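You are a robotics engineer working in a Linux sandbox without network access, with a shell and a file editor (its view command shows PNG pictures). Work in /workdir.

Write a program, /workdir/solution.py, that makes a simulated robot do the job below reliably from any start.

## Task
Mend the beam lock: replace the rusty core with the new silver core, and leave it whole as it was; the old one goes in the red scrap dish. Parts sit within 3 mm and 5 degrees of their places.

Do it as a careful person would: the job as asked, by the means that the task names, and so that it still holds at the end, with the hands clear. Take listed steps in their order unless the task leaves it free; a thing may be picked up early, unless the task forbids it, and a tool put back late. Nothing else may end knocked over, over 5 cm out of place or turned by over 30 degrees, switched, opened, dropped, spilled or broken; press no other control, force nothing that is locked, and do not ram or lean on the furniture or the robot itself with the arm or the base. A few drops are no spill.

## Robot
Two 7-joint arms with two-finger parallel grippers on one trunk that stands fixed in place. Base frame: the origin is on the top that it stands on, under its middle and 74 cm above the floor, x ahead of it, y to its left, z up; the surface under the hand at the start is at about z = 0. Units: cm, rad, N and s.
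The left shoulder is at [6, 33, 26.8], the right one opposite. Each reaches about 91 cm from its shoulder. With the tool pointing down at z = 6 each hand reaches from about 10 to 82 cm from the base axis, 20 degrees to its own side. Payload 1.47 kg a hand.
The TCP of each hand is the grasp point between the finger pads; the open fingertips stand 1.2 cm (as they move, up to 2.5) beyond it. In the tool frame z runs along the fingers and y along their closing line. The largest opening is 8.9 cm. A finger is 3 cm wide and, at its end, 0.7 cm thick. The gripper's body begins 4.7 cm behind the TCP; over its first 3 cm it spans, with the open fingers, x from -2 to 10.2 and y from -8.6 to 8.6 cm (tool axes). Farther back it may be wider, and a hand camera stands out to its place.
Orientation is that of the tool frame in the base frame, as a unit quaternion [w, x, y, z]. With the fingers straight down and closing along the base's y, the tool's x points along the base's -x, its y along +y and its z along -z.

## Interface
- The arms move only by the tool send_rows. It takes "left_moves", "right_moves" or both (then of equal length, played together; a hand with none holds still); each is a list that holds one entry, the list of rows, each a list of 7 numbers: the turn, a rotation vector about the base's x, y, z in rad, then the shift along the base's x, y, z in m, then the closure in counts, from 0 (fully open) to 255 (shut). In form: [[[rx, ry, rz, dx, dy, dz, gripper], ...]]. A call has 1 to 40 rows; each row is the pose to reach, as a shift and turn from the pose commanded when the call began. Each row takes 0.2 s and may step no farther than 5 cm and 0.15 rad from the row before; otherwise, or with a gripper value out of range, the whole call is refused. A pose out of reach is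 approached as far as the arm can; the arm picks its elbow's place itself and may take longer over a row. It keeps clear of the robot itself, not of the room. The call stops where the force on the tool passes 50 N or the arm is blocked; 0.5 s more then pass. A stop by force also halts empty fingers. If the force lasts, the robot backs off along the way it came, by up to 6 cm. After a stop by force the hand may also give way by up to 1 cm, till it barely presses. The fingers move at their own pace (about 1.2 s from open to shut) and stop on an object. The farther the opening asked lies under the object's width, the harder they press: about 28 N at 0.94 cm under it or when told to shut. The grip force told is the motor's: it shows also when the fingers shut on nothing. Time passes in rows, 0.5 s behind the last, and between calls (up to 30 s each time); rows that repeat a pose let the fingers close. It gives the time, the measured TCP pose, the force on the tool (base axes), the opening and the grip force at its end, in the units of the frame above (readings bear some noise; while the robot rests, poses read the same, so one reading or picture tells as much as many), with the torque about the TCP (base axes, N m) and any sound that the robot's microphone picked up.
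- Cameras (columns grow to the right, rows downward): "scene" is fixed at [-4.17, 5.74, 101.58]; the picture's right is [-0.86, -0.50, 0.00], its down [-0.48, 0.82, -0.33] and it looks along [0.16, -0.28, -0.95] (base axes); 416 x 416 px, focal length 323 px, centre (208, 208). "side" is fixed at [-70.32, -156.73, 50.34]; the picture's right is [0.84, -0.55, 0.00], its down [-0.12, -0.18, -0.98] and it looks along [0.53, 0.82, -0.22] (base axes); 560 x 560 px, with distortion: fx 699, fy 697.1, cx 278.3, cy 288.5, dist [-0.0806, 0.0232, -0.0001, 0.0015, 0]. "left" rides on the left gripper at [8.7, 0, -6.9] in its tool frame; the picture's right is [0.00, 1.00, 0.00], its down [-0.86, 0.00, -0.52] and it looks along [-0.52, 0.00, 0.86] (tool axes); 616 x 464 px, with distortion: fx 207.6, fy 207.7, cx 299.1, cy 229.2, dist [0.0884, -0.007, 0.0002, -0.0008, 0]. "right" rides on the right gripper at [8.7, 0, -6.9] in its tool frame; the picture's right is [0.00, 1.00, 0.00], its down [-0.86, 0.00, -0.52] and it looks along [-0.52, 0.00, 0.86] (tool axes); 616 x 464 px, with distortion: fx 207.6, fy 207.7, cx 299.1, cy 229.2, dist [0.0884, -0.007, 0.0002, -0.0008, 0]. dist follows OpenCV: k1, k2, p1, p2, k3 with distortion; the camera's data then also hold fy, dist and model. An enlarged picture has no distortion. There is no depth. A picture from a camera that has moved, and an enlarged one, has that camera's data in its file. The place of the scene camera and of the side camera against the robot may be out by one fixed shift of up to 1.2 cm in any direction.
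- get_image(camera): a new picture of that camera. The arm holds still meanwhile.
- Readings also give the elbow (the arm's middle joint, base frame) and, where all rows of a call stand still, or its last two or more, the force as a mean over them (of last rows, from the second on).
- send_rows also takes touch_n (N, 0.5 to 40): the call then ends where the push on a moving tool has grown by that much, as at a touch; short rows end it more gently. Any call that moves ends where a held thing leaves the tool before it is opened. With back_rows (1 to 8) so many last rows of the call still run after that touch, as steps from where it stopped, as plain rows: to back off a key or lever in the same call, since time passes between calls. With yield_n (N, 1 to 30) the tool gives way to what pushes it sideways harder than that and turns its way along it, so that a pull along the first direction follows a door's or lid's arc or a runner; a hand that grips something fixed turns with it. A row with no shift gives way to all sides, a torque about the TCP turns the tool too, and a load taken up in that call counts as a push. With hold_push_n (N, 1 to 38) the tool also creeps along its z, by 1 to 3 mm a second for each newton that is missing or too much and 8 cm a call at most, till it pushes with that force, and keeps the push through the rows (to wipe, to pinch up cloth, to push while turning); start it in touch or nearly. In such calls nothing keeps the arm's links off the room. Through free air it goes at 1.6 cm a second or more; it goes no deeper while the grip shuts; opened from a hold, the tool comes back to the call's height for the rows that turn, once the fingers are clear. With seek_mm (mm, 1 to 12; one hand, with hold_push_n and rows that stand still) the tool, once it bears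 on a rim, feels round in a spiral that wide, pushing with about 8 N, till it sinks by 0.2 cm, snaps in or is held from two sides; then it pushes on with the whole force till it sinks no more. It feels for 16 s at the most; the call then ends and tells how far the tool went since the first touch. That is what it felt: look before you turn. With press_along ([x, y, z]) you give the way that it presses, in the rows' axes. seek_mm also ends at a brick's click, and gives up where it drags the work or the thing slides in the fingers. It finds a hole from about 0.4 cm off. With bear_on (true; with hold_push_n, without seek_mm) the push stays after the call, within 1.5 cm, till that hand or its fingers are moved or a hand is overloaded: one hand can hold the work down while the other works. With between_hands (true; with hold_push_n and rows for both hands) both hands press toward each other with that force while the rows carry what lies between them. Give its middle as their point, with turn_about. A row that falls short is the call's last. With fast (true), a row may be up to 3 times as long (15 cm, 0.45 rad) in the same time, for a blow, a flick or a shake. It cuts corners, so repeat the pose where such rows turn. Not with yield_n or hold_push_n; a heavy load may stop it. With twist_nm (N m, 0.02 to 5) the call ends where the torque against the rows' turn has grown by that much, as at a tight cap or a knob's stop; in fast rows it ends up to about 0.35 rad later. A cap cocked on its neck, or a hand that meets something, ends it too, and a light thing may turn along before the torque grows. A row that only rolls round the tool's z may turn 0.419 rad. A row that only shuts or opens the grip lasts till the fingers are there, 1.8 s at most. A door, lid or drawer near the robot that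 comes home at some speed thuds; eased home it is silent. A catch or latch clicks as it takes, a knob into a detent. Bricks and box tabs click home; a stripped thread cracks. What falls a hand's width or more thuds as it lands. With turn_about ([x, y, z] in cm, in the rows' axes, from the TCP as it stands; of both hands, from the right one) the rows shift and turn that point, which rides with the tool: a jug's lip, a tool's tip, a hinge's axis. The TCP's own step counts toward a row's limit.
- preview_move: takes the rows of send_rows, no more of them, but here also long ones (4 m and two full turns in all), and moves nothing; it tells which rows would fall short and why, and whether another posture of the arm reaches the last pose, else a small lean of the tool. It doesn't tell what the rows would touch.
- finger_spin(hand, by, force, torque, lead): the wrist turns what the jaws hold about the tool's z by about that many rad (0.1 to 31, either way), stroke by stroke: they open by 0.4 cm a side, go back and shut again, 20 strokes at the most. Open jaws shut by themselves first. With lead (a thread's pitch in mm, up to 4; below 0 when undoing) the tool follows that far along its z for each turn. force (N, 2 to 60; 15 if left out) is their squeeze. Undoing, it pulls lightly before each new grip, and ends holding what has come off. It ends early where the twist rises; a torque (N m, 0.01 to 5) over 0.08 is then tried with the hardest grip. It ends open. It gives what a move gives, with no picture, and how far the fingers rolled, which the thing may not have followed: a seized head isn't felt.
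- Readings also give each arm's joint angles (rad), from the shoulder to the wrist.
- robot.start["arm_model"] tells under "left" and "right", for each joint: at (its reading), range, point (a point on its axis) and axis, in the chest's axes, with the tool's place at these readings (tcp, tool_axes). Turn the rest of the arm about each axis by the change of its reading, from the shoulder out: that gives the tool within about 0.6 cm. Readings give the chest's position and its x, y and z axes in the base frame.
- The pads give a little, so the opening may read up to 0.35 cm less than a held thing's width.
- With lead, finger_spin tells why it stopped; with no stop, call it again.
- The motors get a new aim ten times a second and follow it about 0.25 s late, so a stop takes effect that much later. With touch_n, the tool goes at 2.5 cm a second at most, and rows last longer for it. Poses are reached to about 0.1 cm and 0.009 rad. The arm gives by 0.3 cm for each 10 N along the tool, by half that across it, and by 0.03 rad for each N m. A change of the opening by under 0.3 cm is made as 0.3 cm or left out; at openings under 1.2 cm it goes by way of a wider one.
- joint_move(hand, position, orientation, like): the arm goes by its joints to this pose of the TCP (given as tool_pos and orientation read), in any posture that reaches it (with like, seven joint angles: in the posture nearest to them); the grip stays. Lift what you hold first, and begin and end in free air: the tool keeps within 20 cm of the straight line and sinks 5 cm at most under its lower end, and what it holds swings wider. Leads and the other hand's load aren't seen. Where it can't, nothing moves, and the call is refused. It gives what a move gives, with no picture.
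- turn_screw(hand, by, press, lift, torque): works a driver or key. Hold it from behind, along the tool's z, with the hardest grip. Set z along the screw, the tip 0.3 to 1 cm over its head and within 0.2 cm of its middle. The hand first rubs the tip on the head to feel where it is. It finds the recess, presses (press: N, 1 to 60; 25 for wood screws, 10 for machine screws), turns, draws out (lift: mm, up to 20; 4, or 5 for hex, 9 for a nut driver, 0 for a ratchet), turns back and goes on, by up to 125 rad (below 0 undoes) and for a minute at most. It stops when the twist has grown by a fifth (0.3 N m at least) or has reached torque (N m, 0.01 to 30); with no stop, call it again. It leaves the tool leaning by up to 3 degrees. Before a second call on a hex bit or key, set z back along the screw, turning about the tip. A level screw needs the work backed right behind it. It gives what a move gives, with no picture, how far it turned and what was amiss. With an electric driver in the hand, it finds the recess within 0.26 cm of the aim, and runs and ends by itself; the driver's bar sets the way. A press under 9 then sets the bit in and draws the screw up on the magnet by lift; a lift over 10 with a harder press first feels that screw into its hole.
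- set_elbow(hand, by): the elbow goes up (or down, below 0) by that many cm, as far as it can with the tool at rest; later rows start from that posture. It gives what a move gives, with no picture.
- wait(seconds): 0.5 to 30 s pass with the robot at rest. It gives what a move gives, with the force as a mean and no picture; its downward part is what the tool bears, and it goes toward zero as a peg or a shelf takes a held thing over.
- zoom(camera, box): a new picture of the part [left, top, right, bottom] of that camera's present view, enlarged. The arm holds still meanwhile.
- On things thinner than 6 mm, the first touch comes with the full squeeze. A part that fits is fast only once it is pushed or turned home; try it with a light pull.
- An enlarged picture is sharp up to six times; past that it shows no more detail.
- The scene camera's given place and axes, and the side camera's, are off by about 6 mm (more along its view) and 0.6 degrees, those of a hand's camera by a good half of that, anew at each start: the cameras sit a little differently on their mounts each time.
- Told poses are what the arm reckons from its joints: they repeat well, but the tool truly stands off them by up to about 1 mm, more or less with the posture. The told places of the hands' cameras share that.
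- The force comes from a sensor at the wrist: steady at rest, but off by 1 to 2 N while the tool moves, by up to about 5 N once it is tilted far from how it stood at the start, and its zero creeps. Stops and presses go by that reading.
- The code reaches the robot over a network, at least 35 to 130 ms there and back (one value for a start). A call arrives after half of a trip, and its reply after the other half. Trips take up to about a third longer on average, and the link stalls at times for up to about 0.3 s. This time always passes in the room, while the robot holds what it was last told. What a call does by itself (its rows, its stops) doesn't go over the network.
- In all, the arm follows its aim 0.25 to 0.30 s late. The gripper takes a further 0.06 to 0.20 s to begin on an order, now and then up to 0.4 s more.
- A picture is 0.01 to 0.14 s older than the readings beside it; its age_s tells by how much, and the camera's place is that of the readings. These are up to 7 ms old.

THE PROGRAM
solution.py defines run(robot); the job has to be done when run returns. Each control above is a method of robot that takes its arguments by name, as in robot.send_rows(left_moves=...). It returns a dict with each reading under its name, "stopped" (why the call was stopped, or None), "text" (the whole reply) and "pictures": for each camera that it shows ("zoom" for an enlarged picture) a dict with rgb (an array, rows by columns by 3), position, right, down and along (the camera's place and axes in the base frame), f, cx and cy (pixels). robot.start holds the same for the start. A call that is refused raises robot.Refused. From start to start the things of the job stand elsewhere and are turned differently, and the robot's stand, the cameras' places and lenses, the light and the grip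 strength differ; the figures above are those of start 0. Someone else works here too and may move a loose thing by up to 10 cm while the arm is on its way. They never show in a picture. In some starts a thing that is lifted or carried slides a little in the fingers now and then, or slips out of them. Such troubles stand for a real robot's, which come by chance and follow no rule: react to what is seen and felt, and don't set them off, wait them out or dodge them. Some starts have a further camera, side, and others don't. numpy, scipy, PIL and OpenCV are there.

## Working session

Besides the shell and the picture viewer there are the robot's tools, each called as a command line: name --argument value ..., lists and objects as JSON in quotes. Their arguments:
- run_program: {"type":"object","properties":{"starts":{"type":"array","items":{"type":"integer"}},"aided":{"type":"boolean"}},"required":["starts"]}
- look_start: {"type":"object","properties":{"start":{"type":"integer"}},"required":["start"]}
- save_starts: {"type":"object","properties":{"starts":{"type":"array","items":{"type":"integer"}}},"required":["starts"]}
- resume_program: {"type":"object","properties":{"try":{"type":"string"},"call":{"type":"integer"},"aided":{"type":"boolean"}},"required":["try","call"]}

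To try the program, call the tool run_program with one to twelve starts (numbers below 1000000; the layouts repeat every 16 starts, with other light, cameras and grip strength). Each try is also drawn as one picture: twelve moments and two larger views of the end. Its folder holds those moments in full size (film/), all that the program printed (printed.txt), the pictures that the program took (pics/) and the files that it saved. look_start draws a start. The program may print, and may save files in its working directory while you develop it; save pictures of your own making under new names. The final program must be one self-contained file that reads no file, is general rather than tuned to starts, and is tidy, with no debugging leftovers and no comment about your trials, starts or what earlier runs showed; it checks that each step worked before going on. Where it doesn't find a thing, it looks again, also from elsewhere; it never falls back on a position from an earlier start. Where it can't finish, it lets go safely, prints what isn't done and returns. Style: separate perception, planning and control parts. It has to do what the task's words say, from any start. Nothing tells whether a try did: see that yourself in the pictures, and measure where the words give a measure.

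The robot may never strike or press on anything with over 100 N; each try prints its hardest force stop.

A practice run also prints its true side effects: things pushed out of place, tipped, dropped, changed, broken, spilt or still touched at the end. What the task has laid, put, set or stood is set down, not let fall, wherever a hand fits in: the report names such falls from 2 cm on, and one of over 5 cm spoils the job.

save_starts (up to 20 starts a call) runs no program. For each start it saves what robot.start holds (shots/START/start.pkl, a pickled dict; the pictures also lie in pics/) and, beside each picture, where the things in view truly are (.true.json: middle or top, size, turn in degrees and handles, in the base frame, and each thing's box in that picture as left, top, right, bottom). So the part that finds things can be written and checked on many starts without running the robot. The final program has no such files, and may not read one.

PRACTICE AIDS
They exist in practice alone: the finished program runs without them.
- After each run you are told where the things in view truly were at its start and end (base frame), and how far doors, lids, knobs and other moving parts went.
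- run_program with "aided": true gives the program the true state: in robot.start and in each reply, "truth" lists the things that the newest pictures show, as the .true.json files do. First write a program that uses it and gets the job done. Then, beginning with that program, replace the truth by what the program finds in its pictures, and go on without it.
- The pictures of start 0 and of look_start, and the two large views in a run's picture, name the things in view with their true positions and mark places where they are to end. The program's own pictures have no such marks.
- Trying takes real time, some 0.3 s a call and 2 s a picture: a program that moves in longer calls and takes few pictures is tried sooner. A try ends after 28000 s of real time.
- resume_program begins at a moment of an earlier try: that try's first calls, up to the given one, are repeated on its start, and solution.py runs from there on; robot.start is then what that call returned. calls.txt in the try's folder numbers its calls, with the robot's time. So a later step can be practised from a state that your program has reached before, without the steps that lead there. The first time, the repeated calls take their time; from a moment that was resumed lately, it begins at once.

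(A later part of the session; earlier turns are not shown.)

```bash
cd /workdir; cat src/b3_scene.py
```

```text
# =============================================================================
# Perception: the things of the job, and where they are
# =============================================================================

def box(middle, half, frame=Pose()):
    return frame @ Pose(middle), np.array(half, float)


def lying(height, slope, roll=0.0):
    """The pose of a part on its side, with its tip at a height and its head toward +x."""
    return Pose([0, 0, height], spin(Y, np.pi / 2 - slope) @ spin(UP, np.pi / 2 + roll))


def from_above(height, yaw):
    """The two ways for the tool to take an upright part, in the part's frame."""
    return [Pose([0, 0, height], spin(UP, yaw + half_turn) @ DOWN) for half_turn in (0, np.pi)]


@dataclass(eq=False)
class Thing:
    name: str
    shape: Shape                # seen from near
    boxes: list                 # what the arms keep clear of
    size: float                 # the radius of the part of it that is looked at
    spot: tuple                 # the middle of that part
    outline: Shape = None       # seen from afar, where that differs
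    colour: object = None       # a test of (red, green, blue) that holds around its spot
    yaws: tuple = (0, 2 * np.pi)    # how it may be turned
    base: object = None         # the thing or hand that carries it
    local: Pose = None          # its pose there, or in the room; None while it isn't known
    trace: np.ndarray = None    # where it was when it went missing

    @property
    def pose(self):
        return self.base.pose @ self.local if self.base else self.local

    def put(self, pose, base=None):
        self.base, self.local = base, pose

    def lose(self):
        self.trace = self.pose.pos
        self.put(None)


@dataclass(eq=False)
class Socket:
    """A hole that takes a part."""
    base: Thing
    seats: list                 # the part's poses in it
    depth: float                # how far the part goes in
    lean: float = 0             # how far it may lean there


@dataclass(eq=False)
class Part(Thing):
    """A part of the lock. Its frame has its origin at its lower end, and z up when it is fitted."""
    length: float = 0
    width: float = 0            # between the pads
    grips: list = ()
    home: Socket = None         # in the lock
    berth: Socket = None        # in the stand
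    rests: list = ()            # how it may lie on level ground
    stem: tuple = None          # where (the most z) and how wide it is held while the other hand takes its head
    play: tuple = ()            # how far it may turn in the fingers, about the tool's axes
    in_grip: Shape = None       # seen from a hand that is set to take its head, where that differs
    round: bool = False         # whether its head can be gripped from all sides

    @property
    def upright(self):
        return self.pose.rot[2, 2] > 0.88

    @property
    def upside_down(self):
        return self.pose.rot[2, 2] < -0.97

    @property
    def balls(self):
        return [[*point, 0.5] for point in self.shape.points[::40]]


def either_way(*place):
    return [Pose(place), Pose(place).turned(UP, np.pi)]


class Scene:
    """What is known of the things on the table."""

    def __init__(self):
        self.lock = lock = Thing(
            "beam lock", HOUSING_SHAPE, [box([0, 0, 2.3], [19.8, 5.5, 2.3]), box([0, 0, 2.48], [19.8, 3.5, 2.48]),
                                         box([0, 0, 3.85], [2.8, 4.7, 3.85])]
            + [box([0, 0, -0.6], [3.1, 2.3, 0.6], Pose([14.5, 2.5 * s, 6.2], spin(X, 0.46 * s))) for s in (-1, 1)],
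            6.0, (0, 0, 8), BEAM_SHAPE)
        self.stand = stand = Thing(
            "stand", STAND_SHAPE, [box([0, 0, 0.45], [6.5, 5.5, 0.45])]
            + [box([x, y, top / 2], [a, b, top / 2]) for a, b, top, x, y in STAND_BLOCKS], 8.5, (0, 1, 0.9),
            colour=lambda r, g, b: (r > 1.25 * b) & (r < 1.8 * g))
        self.dish = Thing(
            "scrap dish", DISH_SHAPE, [box([0, 0, 0.2], [6.5, 5, 0.2])]
            + [box([6.3 * s, 0, 1.5], [0.2, 5, 1.5]) for s in (-1, 1)]
            + [box([0, 4.8 * s, 1.5], [6.5, 0.2, 1.5]) for s in (-1, 1)], 9.5, (0, 0, 1.5),
            colour=lambda r, g, b: r > 1.6 * g)
        self.leaflet = Thing(
            "leaflet", LEAFLET_SHAPE, [box([0, 3, 15], [21, 3, 15.5], SHEET), box([0, 12, 4], [21, 8, 4])],
            24.0, (0, 2, 4), yaws=(-2.6, -0.5))
        self.key = Part(
            "key", KEY_SHAPE, [box([0, 0, 2.65], [1.2, 0.5, 2.65])], 4.0, (0, 0, 4.1),
            colour=lambda r, g, b: b > 1.26 * g, length=5.3, width=0.6, grips=from_above(5.55, 0),
            home=Socket(lock, [Pose([0, 0, 6.15])], 2.35), berth=Socket(stand, either_way(3.4, -2, 0.9), 1.4, 0.2),
            rests=[lying(0.3, 0)], stem=(2.2, 0.68), play=(0.015, 0.05, 0.01))
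        self.pin = Part(
            "ring pin", PIN_SHAPE, [box([0, 0, 2.35], [1.1, 0.4, 2.35])], 3.6, (0, 0, 2.4),
            length=4.7, width=0.24, grips=from_above(5.4, 0),
            home=Socket(lock, [Pose([0, 2.8, 6.2])], 2.3), berth=Socket(stand, either_way(3.4, 3, 0.9), 1.4, 0.2),
            rests=[lying(0.66, -0.12), lying(0.1, 0.11)], stem=(1.9, 0.24), play=(0.02, 0.05, 0.02), in_grip=PIN_EDGE_ON)
        self.plate = Part(
            "plate", PLATE_SHAPE, [box([0, 0, 0.4], [1.7, 4.2, 0.4])], 6.0, (0, 0, 0.8),
            length=0.8, width=3.4, grips=from_above(2.57, np.pi / 2),
            home=Socket(lock, [Pose([0, 0, 7.7])], 0.8),
            rests=[Pose()], play=(0.02, 0.06, 0.01))
        self.old_core = self.core("rusty core", lambda r, g, b: r > 1.3 * b)
        self.new_core = self.core("new core", lambda r, g, b: r < 1.5 * b)
        self.things = [self.lock, self.stand, self.dish, self.leaflet,
                       self.key, self.pin, self.plate, self.old_core, self.new_core]
        for part in (self.key, self.pin, self.plate, self.old_core):
            part.put(part.home.seats[0], lock)

    def core(self, name, colour):
        return Part(
            name, CORE_SHAPE, [box([0, 0, 1.6], [0.95, 0.95, 1.6])], 3.0, (0, 0, 2.4), CORE_BARREL, colour,
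            length=3.2, width=1.48, grips=from_above(5.04, np.pi / 2),
            home=Socket(self.lock, either_way(0, 0, 5.3), 2.2),
            rests=[lying(0.6, 0.164), Pose(), Pose([0, 0, 3.2], DOWN)], stem=(1.55, 1.2), play=(0.02, 0.06, 0.06), in_grip=CORE_BARREL, round=True)

    def known(self):
        return [thing for thing in self.things
                if thing.local is not None and (thing.base is None or thing.base.pose is not None)]

    def standing(self, but=None):
        """The known things that no hand holds."""
        return [thing for thing in self.known() if thing is not but and thing.base in (None, *self.things)]

    def ground(self, points, but=None):
        """The height of what a thing would lie on at each point."""
        heights = np.zeros(len(points))
        for thing in self.standing(but):
            if thing in (self.lock, self.stand, self.dish) or (thing is self.plate and thing.base):
                for frame, half in thing.boxes:
                    top = thing.pose @ frame @ Pose(half[2] * UP)
                    on_top = points - np.outer(top.local(points)[:, 2] / top.rot[2, 2], UP)
                    over = np.all(np.abs(top.local(on_top)[:, :2]) < half[:2], axis=1)
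                    heights[over] = np.maximum(heights[over], on_top[over, 2])
        return heights


def best_of(fits, near=None):
    """Of some poses with their supports, the one that is borne out best; a small move from a pose is preferred."""
    return max(fits, key=lambda entry: entry[1] - (0.1 * sum(near.gap(entry[0])) if near else 0), default=(near, 0))


class Eyes:
    """Finds things with the hands' cameras, and enters them in the scene."""

    MOUNT = Pose([8.67, 0, -6.9], spin(Y, -np.radians(31.16)) @ spin(UP, np.pi / 2))
    SURE = 0.52     # the share of a shape's edges that a picture has to bear out
    LIKELY = 0.4    # the same, for a thing that is expected at its place
    CERTAIN = 0.63  # the same, for a small part that may be anywhere
    LEANS = [spin(axis, angle) for axis in (X, Y) for angle in (-0.55, 0.55)]

    def __init__(self, robot, scene):
        self.robot, self.scene = robot, scene
        self.mounts = {side: self.MOUNT for side in SIDES}

    # ---- pictures

    def picture(self, hand, point, radius):
        """An enlarged picture of what lies within a radius of a point, and the tool's pose with it."""
        lens = self.robot.start["pictures"][hand.side]
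        frame = np.array(lens["rgb"].shape[1::-1])
        seen = (hand.pose @ self.mounts[hand.side]).local(point)
        ray = seen[:2] / max(seen[2], 1)
        half = np.clip(lens["f"] * radius / max(seen[2], 1), frame[0] / 12, frame[0] / 2) * frame / frame[0]
        middle = lens["f"] * ray * (1 + lens["dist"][0] * min(ray @ ray, 2)) + [lens["cx"], lens["cy"]]
        middle = np.clip(middle, half, frame - half)
        corners = [int(round(value)) for value in np.r_[middle - half, middle + half]]
        picture = self.robot.zoom(camera=hand.side, box=corners)["pictures"]["zoom"]
        axes = Rotation.from_matrix(np.c_[picture["right"], picture["down"], picture["along"]]).as_matrix()
        return picture, Pose(hand.pose.pos, axes @ self.MOUNT.rot.T)

    def view(self, hand, point, radius, subjects=()):
        """A view in which the grippers and all things but the subjects may block the sight."""
        picture, tool = self.picture(hand, point, radius)
        shapes = [gripper_shape(one.opening).at(one.pose) for one in (hand, hand.other)]
        shapes += [shape.at(thing.pose) for thing in self.scene.known() if thing not in subjects
                   for shape in (thing.shape, thing.outline) if shape]
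        return View(picture, tool @ self.mounts[hand.side], [hull for shape in shapes for hull in shape.hulls])

    def finger_sights(self, hand):
        """Views of the two fingers at their present opening, in the tool frame."""
        tips = [[0, s * hand.opening / 2, fingertip(hand.opening) - 0.8] for s in (-1, 1)]
        tips = tips if hand.opening > 2 else [np.mean(tips, 0)]
        return [(View(self.picture(hand, hand.pose(tip), 3.2)[0], self.MOUNT), finger_lines(hand.opening))
                for tip in tips]

    def calibrate(self, side, sights):
        """Finds how a camera sits on its hand from where it sees the fingers. Tells whether it could."""
        pose, support = best_of(
            fit(sights, Pose(), self.MOUNT, [0.3] * 3 + [0.008] * 3, 0.2, start.shifted(depth * self.MOUNT.rot[:, 2]))
            for start in search(*sights[-1], [Pose()], grid(1.0, 0.06, self.MOUNT.rot.T[:2]), 0.06, 1)
            for depth in (0, -0.5, 0.5))
        log('  calibrated', side, support, (pose.inverse() @ self.MOUNT).pos - self.MOUNT.pos)
        if support > self.SURE:
            self.mounts[side] = pose.inverse() @ self.MOUNT
        return support > self.SURE

    # ---- things that stand or lie on the table

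    def whole(self, thing):
        """The thing with the parts that are fitted to it, and their shape."""
        if isinstance(thing, Part):
            return [thing], thing.outline or thing.shape
        fitted = [part for part in self.scene.things if part.base is thing is self.scene.lock]
        return [thing, *fitted], sum((part.shape.at(part.local) for part in fitted), thing.shape)

    def refine(self, view, thing, guess, reach):
        """The pose near a guess, at its height and lean, that fits a view best, and its support."""
        shape, middle = self.whole(thing)[1], guess(np.multiply(thing.spot, 0.6))
        pivot, step = Pose(middle, spin(UP, np.arctan2(guess.rot[1, 2], guess.rot[0, 2]))), thing.size / 50
        loose = isinstance(thing, Part)
        turns = [nudged(guess, pivot, [0, 0, 0, 0, 0, angle]) for angle in np.arange(-3, 4) * (0.06 if loose else 0.03)]
        raised = loose and not self.on_table(thing, guess)
        doubts = [0.5, 0.5, 0.15 if raised else 0.04, 0.05 * raised, 0.05 * raised + 0.02 * loose, 0.1]
        return best_of(fit([(view, shape)], start, pivot, doubts, 2 * step)
                       for start in search(view, shape, turns, grid(reach, step), step, 2))

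    @staticmethod
    def on_table(part, pose):
        """Whether a part at a pose rests on the bare table."""
        return any(np.abs(rest.rot[2, 2]) - 0.07 < np.abs(pose.rot[2, 2]) < np.abs(rest.rot[2, 2]) + 0.07
                   and abs(rest([0, 0, part.length / 2])[2] - pose([0, 0, part.length / 2])[2]) < 0.2
                   and (part.stem or np.abs(pose.rot[2, 2]) > 0.995) for rest in part.rests)

    def right_side(self, views, thing, pose):
        """The plate's outline is the same from both sides: its pose, turned over if its word isn't where it should be."""
        if thing is not self.scene.plate:
            return pose
        turned = Pose([0, 0, thing.length], DOWN)
        pose = pose if pose.rot[2, 2] > 0 else pose @ turned
        letters = pose(PLATE_LETTERS)
        busy = max(view.around(view.clearness.max(0) > 0.7, letters, 0)[view.shows(letters)].sum() / len(letters)
                   for view in views)
        log('   letters', busy)
        return pose if busy > 0.1 else pose @ turned

    def locate(self, hand, thing, at=None):
        """Measures a thing that should be about where it was. Tells whether it is there."""
        point = thing.pose(thing.spot if at is None else at)
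        view = self.view(hand, point, thing.size, self.whole(thing)[0])
        pose, support = self.refine(view, thing, thing.pose, 1.3)
        note('locate', hand, thing, view, pose, support)
        enough = self.LIKELY if pose and pose.gap(thing.pose)[0] < 0.5 else self.SURE
        if support > enough:
            thing.put(pose)
        return support > enough

    def candidates(self, view, thing, rest, lean, point, radius):
        """The likeliest poses of a thing that rests in a given way, level or leaning, within a radius of a point."""
        loose, shape = isinstance(thing, Part), thing.outline or thing.shape
        step = max(0.2, thing.size / 25, radius / 55)
        shifts = grid(radius, step) + [point[0], point[1], 0]
        if lean is not None:
            rest = Pose(rot=lean) @ rest
            rest = rest.shifted(-rest(shape.points)[:, 2].min() * UP)
            near = [self.scene.ground(shifts + aside, thing) for aside in circle(0.6 * thing.size, 0)[::3]]
            shifts[:, 2] = np.min(near, 0)
            shifts = shifts[np.ptp(near, axis=0) > 0.8]
        elif loose:
            shifts[:, 2] = self.scene.ground(shifts, thing)
        if not len(shifts):
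            return []
        rest = rest.shifted(rest(thing.spot) * [-1, -1, 0])
        spots = shifts + rest(thing.spot)
        leaflet = self.scene.leaflet
        likely = view.shows(spots, leaflet.shape.at(leaflet.pose).hulls if loose else []) & (shifts[:, 0] > 0)
        if thing.colour:
            likely &= view.around(thing.colour(*np.moveaxis(view.rgb + 4.0, 2, 0)), spots, thing.size / 6) > 0.4
        if loose:
            likely &= view.around(view.clearness.max(0), spots, thing.size / 2) > 0.06
            for other in self.scene.standing(thing):
                if isinstance(other, Part) and other.base is None:
                    likely &= np.linalg.norm(spots - other.pose(other.spot), axis=1) > 1.2
        apart = np.clip(1.5 * step / np.linalg.norm(rest(shape.points)[:, :2], axis=1).max(), 0.065, 0.5)
        turns = [Pose.level(0, 0, 0, yaw) @ rest for yaw in np.arange(*thing.yaws, apart)]
        return search(view, shape, turns, shifts[likely], step, 3) if likely.any() else []

    def suspects(self, hand, thing, point, radius):
        """Where a thing, turned any way, may be within a radius of a point: poses with supports, the best first."""
        subjects, shape = self.whole(thing)
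        view = self.view(hand, point, 1.2 * radius + thing.size / 2, subjects)
        ways = [(Pose(), None)]
        if isinstance(thing, Part):
            ways = [(rest, None) for rest in thing.rests] + [(thing.rests[0], lean) for lean in self.LEANS]
        fits, closer = [], []
        for rest, lean in ways:
            if best_of(fits)[1] > self.CERTAIN + 0.05:
                break
            for guess in self.candidates(view, thing, rest, lean, point, radius):
                spot = guess(thing.spot)
                close = next((close for close in closer if np.linalg.norm(close.project(spot) - close.size / 2) < 90), None)
                if close is None:
                    if best_of(fits)[1] > self.CERTAIN + 0.05:
                        break
                    close = self.view(hand, spot, 1.4 * thing.size, subjects)
                    closer.append(close)
                for half_turn in (0, np.pi) if thing in (self.scene.lock, self.scene.plate) else (0,):
                    pose, support = self.refine(close, thing, guess.turned(UP, half_turn), max(0.6, thing.size / 8))
                    if support > self.LIKELY - 0.1:
                        seen = close.shows(pose(shape.points[::5])).mean()
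                        fits.append((self.right_side([close], thing, pose), support * min(1, seen / 0.7)))
                        note(f'discover {guess.score:.2f} {"" if lean is None else "lean"}', hand, thing, close, *fits[-1])
        return sorted(fits, key=lambda entry: -entry[1])

    def discover(self, hand, thing, point, radius):
        """Looks for a thing that stands on the table within a radius of a point. Tells whether it is there."""
        pose, support = best_of(self.suspects(hand, thing, point, radius))
        if support > self.SURE:
            thing.put(pose)
        return support > self.SURE

    def resolve(self, hand, views, part, guesses):
        """Finds the height and lean of a part from two views, near some guesses. Tells whether both bear it out."""
        shape, middle, fits = part.outline or part.shape, [0, 0, part.length / 2], []
        turns = [Pose(guess(middle), spin(UP, yaw) @ spin(X, about_x) @ spin(Y, about_y) @ guess.rot) @ Pose(middle).inverse()
                 for guess in guesses for yaw in (-0.24, -0.12, 0, 0.12, 0.24)
                 for about_x, about_y in itertools.product((-0.6, -0.3, 0, 0.3, 0.6), repeat=2)]
        for first, second in (views, views[::-1]):
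            for start in search(first, shape, turns, grid(1.5, 0.12), 0.12, 4):
                start = fit([(first, shape)], start, Pose(start(middle)), [0.3, 0.3, 0.3, 0.1, 0.1, 0.1], 0.2)[0]
                along = np.outer(np.arange(-30, 31) * 0.1, unit(start(middle) - first.camera.pos))
                for start in search(second, shape, [start], along, 0.1, 1):
                    for reach in (0.4, 0.15):
                        start, support = fit([(view, shape) for view in views], start, Pose(start(middle)),
                                             [0.5, 0.5, 0.5, 0.2, 0.2, 0.2], reach)
                    points = start(shape.points[::5])
                    if points[:, 2].min() > -0.4:
                        fits.append((start, support * min(1, np.mean([view.shows(points) for view in views]) / 0.6)))
        pose, support = best_of(fits)
        for view in views: note('resolve', hand, part, view, pose, support)
        if support > self.SURE:
            part.put(self.right_side(views, part, pose))
        return support > self.SURE

    def is_bare(self, hand, pose, half):
        """Tells whether a patch of the table shows no edges."""
        view = self.view(hand, pose.pos, 1.3 * max(half))
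        points = pose(grid(1, 0.05) * [*half, 0])
        in_sight = np.all([view.shows(points + aside) for aside in circle(0.8, 0)[::6]], 0)
        edges = view.around(view.edge_maps(3).max(0).repeat(3, 0).repeat(3, 1), points, 0) > 0.75
        busy = (edges & in_sight).sum() / max(in_sight.sum(), 1)
        log('  bare', busy, view.index)
        return busy < 0.05

    # ---- parts in a hand or in a socket

    def match(self, view, part, guess, pivot, doubts, turns, shifts):
        """Fits a part near a guess, starting from the best of some turns about a pivot and some shifts."""
        shape = part.in_grip or part.shape
        starts = search(view, shape, [nudged(guess, pivot, np.r_[0, 0, 0, turn]) for turn in turns], shifts, 0.06, 3)
        pose, support = best_of((fit([(view, shape)], guess, pivot, doubts, 0.12, start)
                                 for start in [guess, *starts]), guess)
        if part.round:      # only its slot tells how a core is turned
            rolls = [pose.turned(UP, roll) for roll in np.arange(-16, 16) * np.pi / 32]
            slot, clear = best_of(
                fit([(view, CORE_SLOT)], start, start @ Pose(part.length * UP), [0.1, 0.1, 0.01, 0, 0, 0.1], 0.08)
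                for start in [pose, *search(view, CORE_SLOT, rolls, grid(0.16, 0.04, pose.rot.T[:2]), 0.04, 3)])
            return Pose(pose.pos, slot.rot), min(support, clear)
        return pose, support

    def measure_hold(self, hand, sure_of_height):
        """Measures how the held part sits in the fingers. Tells whether it is seen there.

        A shift along the line of sight hardly shows: the part is taken to have kept its height, or else its lean."""
        part = hand.part
        view = self.view(hand, part.pose([0, 0, 0.45 * part.length]), 0.9 * part.size, [part])
        doubts = [0.3, 0.04, 0.012, *part.play] if sure_of_height else [0.012, 0.04, 0.4, *np.multiply(part.play, [1, 0.15, 1])]
        pose, support = self.match(view, part, part.pose, hand.pose @ Pose([0, 0, 1.5]), doubts,
                                   np.outer(np.arange(-8, 9) * 0.04, Y), grid(0.9, 0.06, hand.pose.rot.T[[0, 2]]))
        note('hold', hand, part, view, pose, support)
        if support > self.LIKELY:
            part.put(hand.pose.inverse() @ pose, hand)
        return support > self.LIKELY

    def measure_offer(self, hand, part):
        """Measures the part that the other hand holds out, head first. Tells whether it is seen."""
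        view = self.view(hand, part.pose([0, 0, 0.7 * part.length]), part.size, [part])
        pose, support = self.match(view, part, part.pose, part.pose @ Pose([0, 0, part.length / 2]),
                                   [0.2, 0.2, 0.1, 0.04, 0.04, 0.1], np.outer(np.arange(-4, 5) * 0.1, UP),
                                   grid(0.8, 0.06, part.pose.rot.T[:2]))
        note('offer', hand, part, view, pose, support)
        if support > self.LIKELY:
            part.put(part.base.pose.inverse() @ pose, part.base)
        return support > self.LIKELY

    def measure_seat(self, hand, part, socket, seat, enough):
        """Measures a part that may stand in a socket, fully in or not. Tells whether it is there."""
        guess = socket.base.pose @ seat
        view = self.view(hand, guess([0, 0, 0.75 * part.length]), part.size, [part])
        turns = grid(socket.lean, 0.05)
        pose, support = self.match(view, part, guess, guess @ Pose([0, 0, socket.depth / 2]),
                                   [0.03, 0.03, 0.05 if socket.lean else 0.3, *[0.02 + socket.lean] * 3], turns,
                                   np.outer(np.arange(-0.06, 0.2 if socket.lean else socket.depth, 0.06), UP))
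        note('seat', hand, part, view, pose, support)
        if support > enough:
            part.put(socket.base.pose.inverse() @ pose, socket.base)
        return support > enough
```

```bash
cd /workdir; cat dev/lg.sh; ls runs | tail -8; for s in 196 198 199 200; do echo == $s; sh dev/lg.sh $s 'glided\|discover\|changed by as\|letters\|worth' | grep -A3 ' pick ' | grep -v '^--' | cut -c1-150 | head -40; done
```

```text
# lg.sh start [pattern to drop]
d=$(ls -d /workdir/runs/*_start$1 | tail -1); grep -v "${2:-XXXX}" $d/log.txt | cut -c1-170
029_start194
030_start6
031_start195
031_start196
031_start198
031_start199
031_start200
031_start201
== 196
  pick left [ 0.15  1.92 -0.3 ] -1.0 1.2 Hold.END
   closing [-0.02 -0.02  0.04] None
   by joints left new core [ 1.89 -0.66 -1.21  2.68  2.33 -0.91 -2.05] [ 1.57 -0.6  -0.8   2.9   0.4   0.18  1.95] 0.81
   STOP 365 joint_move stopped (left hand): the held thing left the tool; the commanded pose is now the measured one
== 198
  pick left [1.93 1.41 1.89] -0.9 3.27 Hold.BODY
   closing [0.   0.   0.04] None
   grasp 1.0 2.06 4.47
  TROUBLE the fingers missed the new core
  pick left [1.88 0.61 4.86] -0.9 1.81 Hold.BODY
   closing [-0.05 -0.03  0.01] None
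   STOP 216 send_rows stopped in row 4 (left hand): the held thing left the tool; the commanded pose is now the measured one
DROP new core [28.82, 29.47, 7.32]
  pick left [0.09 2.21 1.92] -0.9 3.27 Hold.BODY
   closing [-0.04 -0.01  0.01] None
   grasp 0.0 2.06 4.47
  TROUBLE the fingers missed the new core
  pick left [0.06 1.96 0.34] -1.0 1.2 Hold.END
   closing [-0.04 -0.02 -0.01] None
   STOP 264 send_rows stopped in row 5 (left hand): the held thing left the tool; the commanded pose is now the measured one
   rows stopped in row 5 (left hand): the held thing left the tool; the commanded pose is now the measured one []
  pick left [-0.89  2.28  1.84] -0.9 3.24 Hold.BODY
   closing [-0.01 -0.04  0.02] None
   grasp 1.0 2.05 4.43
  TROUBLE the fingers missed the new core
  pick left [-1.45  2.15  3.14] -0.9 3.24 Hold.BODY
   closing [-0.02 -0.04 -0.06] None
   grasp 1.04 2.05 4.43
  TROUBLE the fingers missed the new core
  pick left [-1.4   1.73  3.27] -0.9 3.31 Hold.BODY
   grasp 1.04 2.09 4.52
  TROUBLE the fingers missed the new core
  TROUBLE no hand gets at the new core
== 199
  pick right [1.18 1.96 1.93] -0.9 3.3 Hold.BODY
  TROUBLE the fingers missed the rusty core
   [34] locate r rusty core 0.79 err [-0.05 -0.01  0.04] yaw 164.1 tilt 80.9/81
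  pick right [1.23 2.02 1.92] -0.9 3.3 Hold.BODY
  TROUBLE the fingers missed the rusty core
   [35] locate r rusty core 0.77 err [-0.03 -0.01  0.03] yaw 164.1 tilt 80.9/81
  pick right [1.26 2.04 1.95] -0.9 3.3 Hold.BODY
  TROUBLE the fingers missed the rusty core
   [36] locate r rusty core 0.78 err [-0.04 -0.02  0.03] yaw 164.2 tilt 80.8/81
  pick right [1.25 2.03 1.93] -0.9 3.3 Hold.BODY
  TROUBLE the fingers missed the rusty core
   [37] locate r rusty core 0.74 err [-0.03  0.    0.04] yaw 164.1 tilt 80.7/81
  pick right [1.28 2.02 1.93] -0.9 3.3 Hold.BODY
  TROUBLE the fingers missed the rusty core
   [38] locate r rusty core 0.73 err [-0.04  0.01  0.03] yaw 164.1 tilt 80.9/81
  pick right [1.26 2.04 1.91] -0.9 3.3 Hold.BODY
  TROUBLE the fingers missed the rusty core
   [39] locate r rusty core 0.8 err [-0.04 -0.02  0.05] yaw 164.0 tilt 80.9/81
  pick right [1.23 2.02 1.93] -0.9 3.3 Hold.BODY
  TROUBLE the fingers missed the rusty core
   [40] locate r rusty core 0.77 err [-0.06 -0.02  0.04] yaw 164.1 tilt 80.8/81
  pick right [1.25 2.04 1.91] -0.9 3.3 Hold.BODY
  TROUBLE the fingers missed the rusty core
   by joints right None [ 0.85 -0.04 -1.96  2.72 -2.73 -0.77 -2.68] [ 1.17  0.1  -2.24  2.79 -2.57 -0.82 -2.79] 0.63
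   [41] locate r rusty core 0.77 err [-0.05  0.01  0.05] yaw 164.3 tilt 80.6/81
  pick right [1.28 2.01 1.95] -0.9 3.3 Hold.BODY
  TROUBLE the fingers missed the rusty core
   [42] locate r rusty core 0.77 err [-0.06 -0.01  0.04] yaw 164.2 tilt 80.7/81
  pick right [1.24 2.04 1.92] -0.9 3.3 Hold.BODY
  TROUBLE the fingers missed the rusty core
   by joints right None [ 0.84 -0.02 -1.95  2.72 -2.71 -0.78 -2.7 ] [ 1.18  0.1  -2.24  2.79 -2.57 -0.82 -2.79] 0.63
   [43] locate r rusty core 0.73 err [-0.05  0.01  0.04] yaw 164.1 tilt 80.8/81
  pick right [1.27 2.04 1.93] -0.9 3.3 Hold.BODY
  TROUBLE the fingers missed the rusty core
== 200
  pick left [0.58 2.27 2.09] -0.9 3.29 Hold.BODY
   closing [-0.03  0.   -0.04] None
   grasp 1.37 2.08 4.5
  TROUBLE the fingers missed the new core
  pick left [0.14 2.19 2.66] -0.9 3.29 Hold.BODY
DROP new core [25.33, 21.89, 5.57]
   rows left the tool []
  TROUBLE the new core left the fingers
  pick right [2.02 0.69 1.73] -1.0 3.3 Hold.BODY
   closing [-0.06 -0.01  0.  ] None
  bare 0.0 41
  set down new core [ 0.06 -0.02  0.1 ]
  pick left [0.23 1.91 0.61] -1.0 1.2 Hold.END
   closing [-0.01  0.01 -0.03] None
   STOP 267 send_rows stopped in row 7 (left hand): the held thing left the tool; the commanded pose is now the measured one
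   rows stopped in row 7 (left hand): the held thing left the tool; the commanded pose is now the measured one []
  pick right [-0.03  1.78  3.42] -1.0 1.9 Hold.BODY
  TROUBLE the fingers missed the new core
   [48] locate r new core 0.77 err [0.09 0.06 0.05] yaw -177.2 tilt 81.1/81
  pick right [-0.07  1.71  1.82] -1.0 3.34 Hold.BODY
   closing [-0.04 -0.02 -0.04] None
  bare 0.0 49
  set down new core [-0.01  0.01  0.15]
  pick right [-0.06  1.94  0.44] -1.0 1.2 Hold.END
   closing [-0.   -0.01 -0.03] None
   by joints left None [ 2.31  0.38 -2.34  1.75  0.04  1.55 -1.84] [ 2.59  0.29 -2.4   2.53 -2.02 -1.04 -2.1 ] 0.81
   [53] offer l new core 0.66 err [-0.26  0.02  0.  ] yaw -179.8 tilt 41.3/40
```

```bash
cd /workdir; cat dev/t10.py dev/lg2.py dev/ed.py dev/base.py dev/lv.py | head -230; ls shots | tr '\n' ' '
```

```text
"""redo all hold/seat/offer measures of some runs: python t10.py NAME-PART TAG run run ..."""
import t9
from t9 import *
import re
name,tag=sys.argv[1:3]
for run in map(int,sys.argv[3:]):
    for d in sorted(glob.glob('/workdir/runs/%03d_start*'%run)):
        st=int(d.split('start')[1]); L=load(st,run); lines=open(d+'/log.txt').read().split('\n')
        for i,r in enumerate(L):
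            if r['notes'] and re.search(tag,r['notes'][0]['tag']) and name in r['notes'][0]['name'] and NAMES[r['notes'][0]['name']] in r['truth']:
                t9.MODE=not(L[i-1]['notes'] and L[i-1]['notes'][0]['tag']=='locate' and r['notes'][0]['tag']=='hold')
                print('H' if t9.MODE else '-',run,end=' '); redo(st,run,i)
if items: sheet(items[-9:],3,520)
from lv import *
def planner_at(start,run,i):
    L=load(start,run); r=L[i]; sc,hand,by=state(r); s=pickle.load(open(f'/workdir/shots/{start%16}/start.pkl','rb'))
    room=Room(sc); room.widen(sc.lock.pose.pos,60); return L,sc,by,Planner(s,room)
def try_grip(start,run,i,name,ho):
    L,sc,by,P=planner_at(start,run,i); part=by[name]
    n=max([n for n in L[i]['notes'] if n['name']==name],key=lambda n:n['support']); part.put(Pose(*n['pose']))
    for k in range(3):
        t=time.time()
        try: side,tool,w,h=P.loose_grip(part,ho)
        except Failure as e: print(e); break
        print(start,name,part.pose.pos,side,part.pose.local(tool.pos),tool.rot[:,2],round(w,2),h.name,'room',round(P.elbow_room(part,tool,w),2),'merit',round(P.merit(side,approach(tool),w+1),2),round(time.time()-t,1)); P.misses.append(tool)
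if __name__=='__main__':
    try_grip(196,28,46,'rusty core',False); try_grip(195,28,53,'ring pin',True)
    L=load(193,28); i=max(k for k,r in enumerate(L) if any(n['name']=='rusty core' and n['support']>.6 for n in r['notes'])); try_grip(193,28,i,'rusty core',False)
def sub(f,a,b,n=1):
    f='/workdir/src/'+f+'.py' if '/' not in f else f
    s=open(f).read(); assert s.count(a)>=1,(f,a); open(f,'w').write(s.replace(a,b) if n==0 else s.replace(a,b,n))
def between(f,a,b,new):
    f='/workdir/src/'+f+'.py' if '/' not in f else f
    s=open(f).read(); i=s.index(a); j=s.index(b,i); open(f,'w').write(s[:i]+new+s[j:])
import numpy as np, cv2, pickle
from scipy.spatial.transform import Rotation as Rot
def q2R(q): return Rot.from_quat([q[1],q[2],q[3],q[0]]).as_matrix()
def R2q(R):
    q=Rot.from_matrix(R).as_quat(); return [float(q[3]),float(q[0]),float(q[1]),float(q[2])]
R0=np.diag([-1.,1,-1])
def Rz(d): return Rot.from_euler('z',d,degrees=True).as_matrix()
def Ry(d): return Rot.from_euler('y',d,degrees=True).as_matrix()
def Rx(d): return Rot.from_euler('x',d,degrees=True).as_matrix()
class Arm:
    def __init__(s,robot,side):
        s.r=robot; s.side=side; s.last=robot.start
        s.p=np.array(s.last[side+'_tool_pos'],float); s.R=q2R(s.last[side+'_orientation']); s.g=0
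    def rows(s,p,R,g,step=4.0,rstep=0.13,hold=0):
        d=np.array(p,float)-s.p; rv=Rot.from_matrix(R@s.R.T).as_rotvec()
        n=max(1,int(np.ceil(max(np.linalg.norm(d)/step,np.linalg.norm(rv)/rstep))))
        rows=[[*(rv*k/n),*(d*k/n/100),g] for k in range(1,n+1)]
        rows+= [rows[-1]]*hold
        return [[float(x) for x in r] for r in rows]
    def go(s,p=None,R=None,g=None,step=4.0,rstep=0.13,hold=0,**kw):
        p=s.p if p is None else np.array(p,float); R=s.R if R is None else R; g=s.g if g is None else g
        rows=s.rows(p,R,g,step,rstep,hold)
        o=s.r.send_rows(**{s.side+'_moves':[rows]},**kw)
        s.last=o; s.g=g
        if o['stopped'] or any('out of reach' in k for k in o):
            s.p=np.array(o[s.side+'_tool_pos'],float); s.R=q2R(o[s.side+'_orientation'])
        else: s.p=p; s.R=R
        if not QUIET[0]: report(o,s.side,p)
        return o
    def zoom(s,c,half):
        pic=s.r.get_image(camera=s.side)['pictures'][s.side]
        u,v=project(pic,c)
        return s.r.zoom(camera=s.side,box=[int(u-half),int(v-half*0.75),int(u+half),int(v+half*0.75)])
def project(pic,P):
    d=np.asarray(P,float)-pic['position']
    z=d@pic['along']; x=d@pic['right']/z; y=d@pic['down']/z
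    if 'dist' in pic:
        k1,k2,p1,p2,k3=pic['dist']; r2=x*x+y*y; k=1+k1*r2+k2*r2*r2+k3*r2**3
        x,y=x*k+2*p1*x*y+p2*(r2+2*x*x),y*k+p1*(r2+2*y*y)+2*p2*x*y
    return np.stack([pic['f']*x+pic['cx'],pic.get('fy',pic['f'])*y+pic['cy']],-1)
def truth(o,name):
    for t in o['truth']:
        if t['name']==name: return t
LOG=[]
def snap(robot,A,tag,c=None,half=None):
    o=robot.get_image(camera=A.side)
    rec=dict(tag=tag,side=A.side,last={k:v for k,v in A.last.items() if k not in ('text','pictures')},o={k:v for k,v in o.items() if k not in('text',)})
    if c is not None:
        u,v=project(o['pictures'][A.side],c)
        z=robot.zoom(camera=A.side,box=[int(u-half),int(v-half*0.753),int(u+half),int(v+half*0.753)])
        rec['zoom']=z['pictures']['zoom']
    LOG.append(rec); pickle.dump(LOG,open('log.pkl','wb'))
    return o
def settle(A,p,R,n=2):
    for i in range(n):
        o=A.last
        A.p=np.array(o[A.side+'_tool_pos'],float); A.R=q2R(o[A.side+'_orientation'])
        A.go(p,R,hold=1)
def tr(o,*names):
    for t in o['truth']:
        if t['name'] in names: print('   truth',t['name'],t['centre'],t['yaw'],t['tilt'])

QUIET=[False]
STD={'stopped','text','t','truth','pictures','chest position','chest axes'}
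def report(o,side,p=None):
    extra={k:v for k,v in o.items() if k not in STD and not k.startswith('stopped') and not k.startswith('left') and not k.startswith('right')}
    extra.update({k:v for k,v in o.items() if k.startswith(side) and k[len(side):] not in('_tool_pos','_orientation','_force','_moment','_grip_width','_grip_force','_joint angles','_elbow') and 'allow a turn' not in k})
    st=o['stopped']
    if st: st=st.replace('the force on the tool changed by as much as was asked','TOUCH').split('; the commanded pose')[0]
    print(side[0],None if p is None else np.round(p,2),'->',o[side+'_tool_pos'],'F',o[side+'_force'],'w',o[side+'_grip_width'],o[side+'_grip_force'],st or '',extra or '','t',o['t'])
def cnt(w): return float(np.clip((8.88-w)/8.88*255,0,255))
def fine(A,p,R=None):
    R=A.R if R is None else R
    q=QUIET[0]; QUIET[0]=True
    A.go(p,R,hold=1)
    for i in range(4):
        e=np.array(p)-A.last[A.side+'_tool_pos']
        if np.abs(e[:2]).max()<0.025: break
        A.go(A.p+e*0.6,R,hold=1)
    QUIET[0]=q; report(A.last,A.side,p)
def still(A,n=2,**kw):
    o=A.r.send_rows(**{A.side+'_moves':[[[0,0,0,0,0,0,A.g]]*n]},**kw)
    A.last=o; A.p=np.array(o[A.side+'_tool_pos'],float); report(o,A.side); return o
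Z=np.array([0,0,1.])

def ilc(A,p,R,up=1.2,n=3,tol=0.015):
    q=QUIET[0]; QUIET[0]=True; p=np.array(p,float); c=p.copy(); errs=[]
    for i in range(n):
        A.go(c+Z*up,R,hold=0); A.go(c,R,step=0.3,hold=0)
        e=p-A.last[A.side+'_tool_pos']; errs.append(np.round(e,2).tolist())
        if np.abs(e[:2]).max()<tol: break
        if i<n-1: c=c+e
    QUIET[0]=q; print('  ilc',errs)
def sync(A,n=1):
    A.p=np.array(A.last[A.side+'_tool_pos'],float); A.R=q2R(A.last[A.side+'_orientation'])
def goto(A,p,R):
    q=QUIET[0]; QUIET[0]=True
    for i in range(3):
        A.go(p,R,hold=1)
        if np.linalg.norm(A.last[A.side+'_tool_pos']-np.array(p))<0.2 and np.linalg.norm(q2R(A.last[A.side+'_orientation'])-R)<0.015: break
        print('   resync',np.round(A.last[A.side+'_tool_pos']-np.array(p),2), np.round(Rot.from_matrix(q2R(A.last[A.side+'_orientation'])@R.T).as_rotvec(degrees=True),1)); sync(A)
    QUIET[0]=q
def seek(A,push=12,mm=4,**kw):
    o=A.r.send_rows(**{A.side+'_moves':[[[0,0,0,0,0,0,A.g]]*3]},hold_push_n=push,seek_mm=mm,**kw); A.last=o; report(o,A.side); sync(A); return o
def press(A,fmax=30,dz=0.12,gain=0.02,tag=''):
    q=QUIET[0]; QUIET[0]=True; s=A.side
    f0=np.array(A.last[s+'_force'])*0+A.__dict__.get('f0',0); out=[]; f=np.zeros(3)
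    for i in range(30):
        o=A.go(A.p+[gain*f[0],gain*f[1],-dz],hold=0); f=np.array(o[s+'_force'])-f0
        out.append((o[s+'_tool_pos'][2],np.round(f).astype(int).tolist(),o.get('heard','')))
        if o.get('heard') or f[2]>fmax: break
    QUIET[0]=q; print('  press',tag,' '.join('%.2f%s%s'%x for x in out).replace(', ',','))
    A.go(A.last[s+'_tool_pos'])
    return o
import sys,time,pickle,glob; sys.path.insert(0,'/workdir/dev')
for f in('a_head','b1_shapes','b2_models','b3_scene','c_plan'): exec(open(f'/workdir/src/{f}.py').read())
np.set_printoptions(precision=2,suppress=True,linewidth=170)
def log(*a):
    if "slot" in a[0]: print(round(a[1],2),end=" ")
def note(*a): pass
NAMES={'beam lock':'carrier beam','stand':'core stand','scrap dish':'red scrap dish','leaflet':'beam lock leaflet','key':'blue key','ring pin':'ring pin','plate':'retaining plate','rusty core':'rusty core','new core':'new silver core'}
def load(start,run=None):
    d=sorted(glob.glob(f'/workdir/runs/{"*" if run is None else "%03d"%run}_start{start}'))[-1]
    return pickle.load(open(d+'/log.pkl','rb'))
class H:
    def __init__(s,side,pose,opening,joints): s.side,s.pose,s.opening,s.joints,s.part=side,Pose(*pose),opening,joints,None
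def state(r):
    """scene and hand as they were"""
    sc=Scene(); hands={k:H(k,*v) for k,v in r['hands'].items()}
    for h in hands.values(): h.other=hands[other_side(h.side)]
    by={t.name:t for t in sc.things}; by.update(hands)
    for t in sc.things:
        if t.name in r['scene']:
            p,b=r['scene'][t.name]; t.put(Pose(*p),by.get(b))
            if b in hands: hands[b].part=t
    return sc,hands[r['side']],by
def picture(r): return {'rgb':cv2.imdecode(r['png'],1),'f':r['f'],'cx':r['centre'][0],'cy':r['centre'][1]}
class Replay(Eyes):
    """Eyes that see only logged pictures (crops of them for closer views)."""
    def __init__(s,L,i):
        s.r=L[i]; s.scene,s.hand,s.by=state(s.r); s.cam=Pose(*s.r['camera']); s.mounts={s.hand.side:s.hand.pose.inverse()@s.cam}
        s.pool=[r for r in L if r['side']==s.r['side'] and Pose(*r['camera']).gap(s.cam)[0]<0.03 and Pose(*r['camera']).gap(s.cam)[1]<0.003]; s.seen=[]
    def picture(s,hand,point,radius):
        seen=s.cam.local(point); want=min(308*seen[2]/radius,1246); best=None
        for r in s.pool:
            px=seen[:2]/seen[2]*r['f']+r['centre']; m=min(px.min(),*([616,464]-px))/r['f']*seen[2]
            k=(min(m/radius,0.4),-abs(np.log(r['f']/want)))
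            if best is None or k>best[0]: best=(k,r,px)
        _,r,px=best; p=picture(r); z=want/r['f']
        if z>1.25:
            o=np.clip(px*z-[308,232],0,np.array([616,464])*(z-1))
            p=dict(rgb=cv2.warpAffine(p['rgb'],np.array([[z,0,-o[0]],[0,z,-o[1]]]),(616,464),flags=cv2.INTER_CUBIC),f=want,cx=p['cx']*z-o[0],cy=p['cy']*z-o[1])
        return p,hand.pose
def view(r):
    e=Replay([r],0); e.picture=lambda *a:(picture(r),e.hand.pose)
    return e.view(e.hand,r['point'],r['radius'],[e.by[n] for n in r['subjects']])
def lev(r,name,z=0):
    t=r['truth'][NAMES[name]]; return Pose.level(*t['centre'][:2],z,np.radians(t['yaw']))
def draw(v,shape,im=None,col=(255,0,0),n=3000):
    im=v.rgb.copy() if im is None else im
    for x in v.project(v.edges(shape,n,2)[0]): im[int(round(x[1])),int(round(x[0]))]=col
    return im
def shape_of(n):
    sc=Scene(); t=next(t for t in sc.things if t.name==n['name'])
    return sum((p.shape.at(p.seat) for p in sc.things if p.name in n['fitted']),t.shape)
def crop(v,point,half,im=None):
    im=v.rgb if im is None else im; c=v.project(point); z=232/(half*v.scale(point))
    return cv2.warpAffine(im,np.array([[z,0,308-z*c[0]],[0,z,232-z*c[1]]]),(616,464),flags=cv2.INTER_CUBIC)
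def sheet(items,cols=3,w=616,out='/workdir/dev/m.png'):
    ims=[]
    for t,im in items:
        im=cv2.resize(im,(w,int(w*464/616)),interpolation=cv2.INTER_AREA if w<im.shape[1] else cv2.INTER_CUBIC).copy(); cv2.putText(im,t,(4,14),0,0.5,(255,255,0),1); ims.append(im)
    while len(ims)%cols: ims.append(np.zeros_like(ims[0]))
    cv2.imwrite(out,np.vstack([np.hstack(ims[i:i+cols]) for i in range(0,len(ims),cols)])[...,::-1])
def pic(L,i,over=True):
    r=L[i]; v=view(r); ns=[n for n in r['notes'] if n['pose'] is not None]
    if not(ns and over): return str(i),v.rgb
    n=max(ns,key=lambda n:n['support'])
    return f"{i} {n['tag']} {n['name']} {n['support']:.2f}",draw(v,shape_of(n).at(Pose(*n['pose'])))
if __name__=='__main__':
    items=[]
    for a in sys.argv[1:]:
        if a.endswith(':'): s=a[:-1]; L=load(s)
        else: t,im=pic(L,int(a.rstrip('n')),not a.endswith('n')); items.append((s+':'+t,im))
    sheet(items,min(3,len(items)) if len(items)!=4 else 2,616 if len(items)<5 else 520)
0 1 10 11 12 13 14 15 2 3 4 5 6 7 8 9 
```

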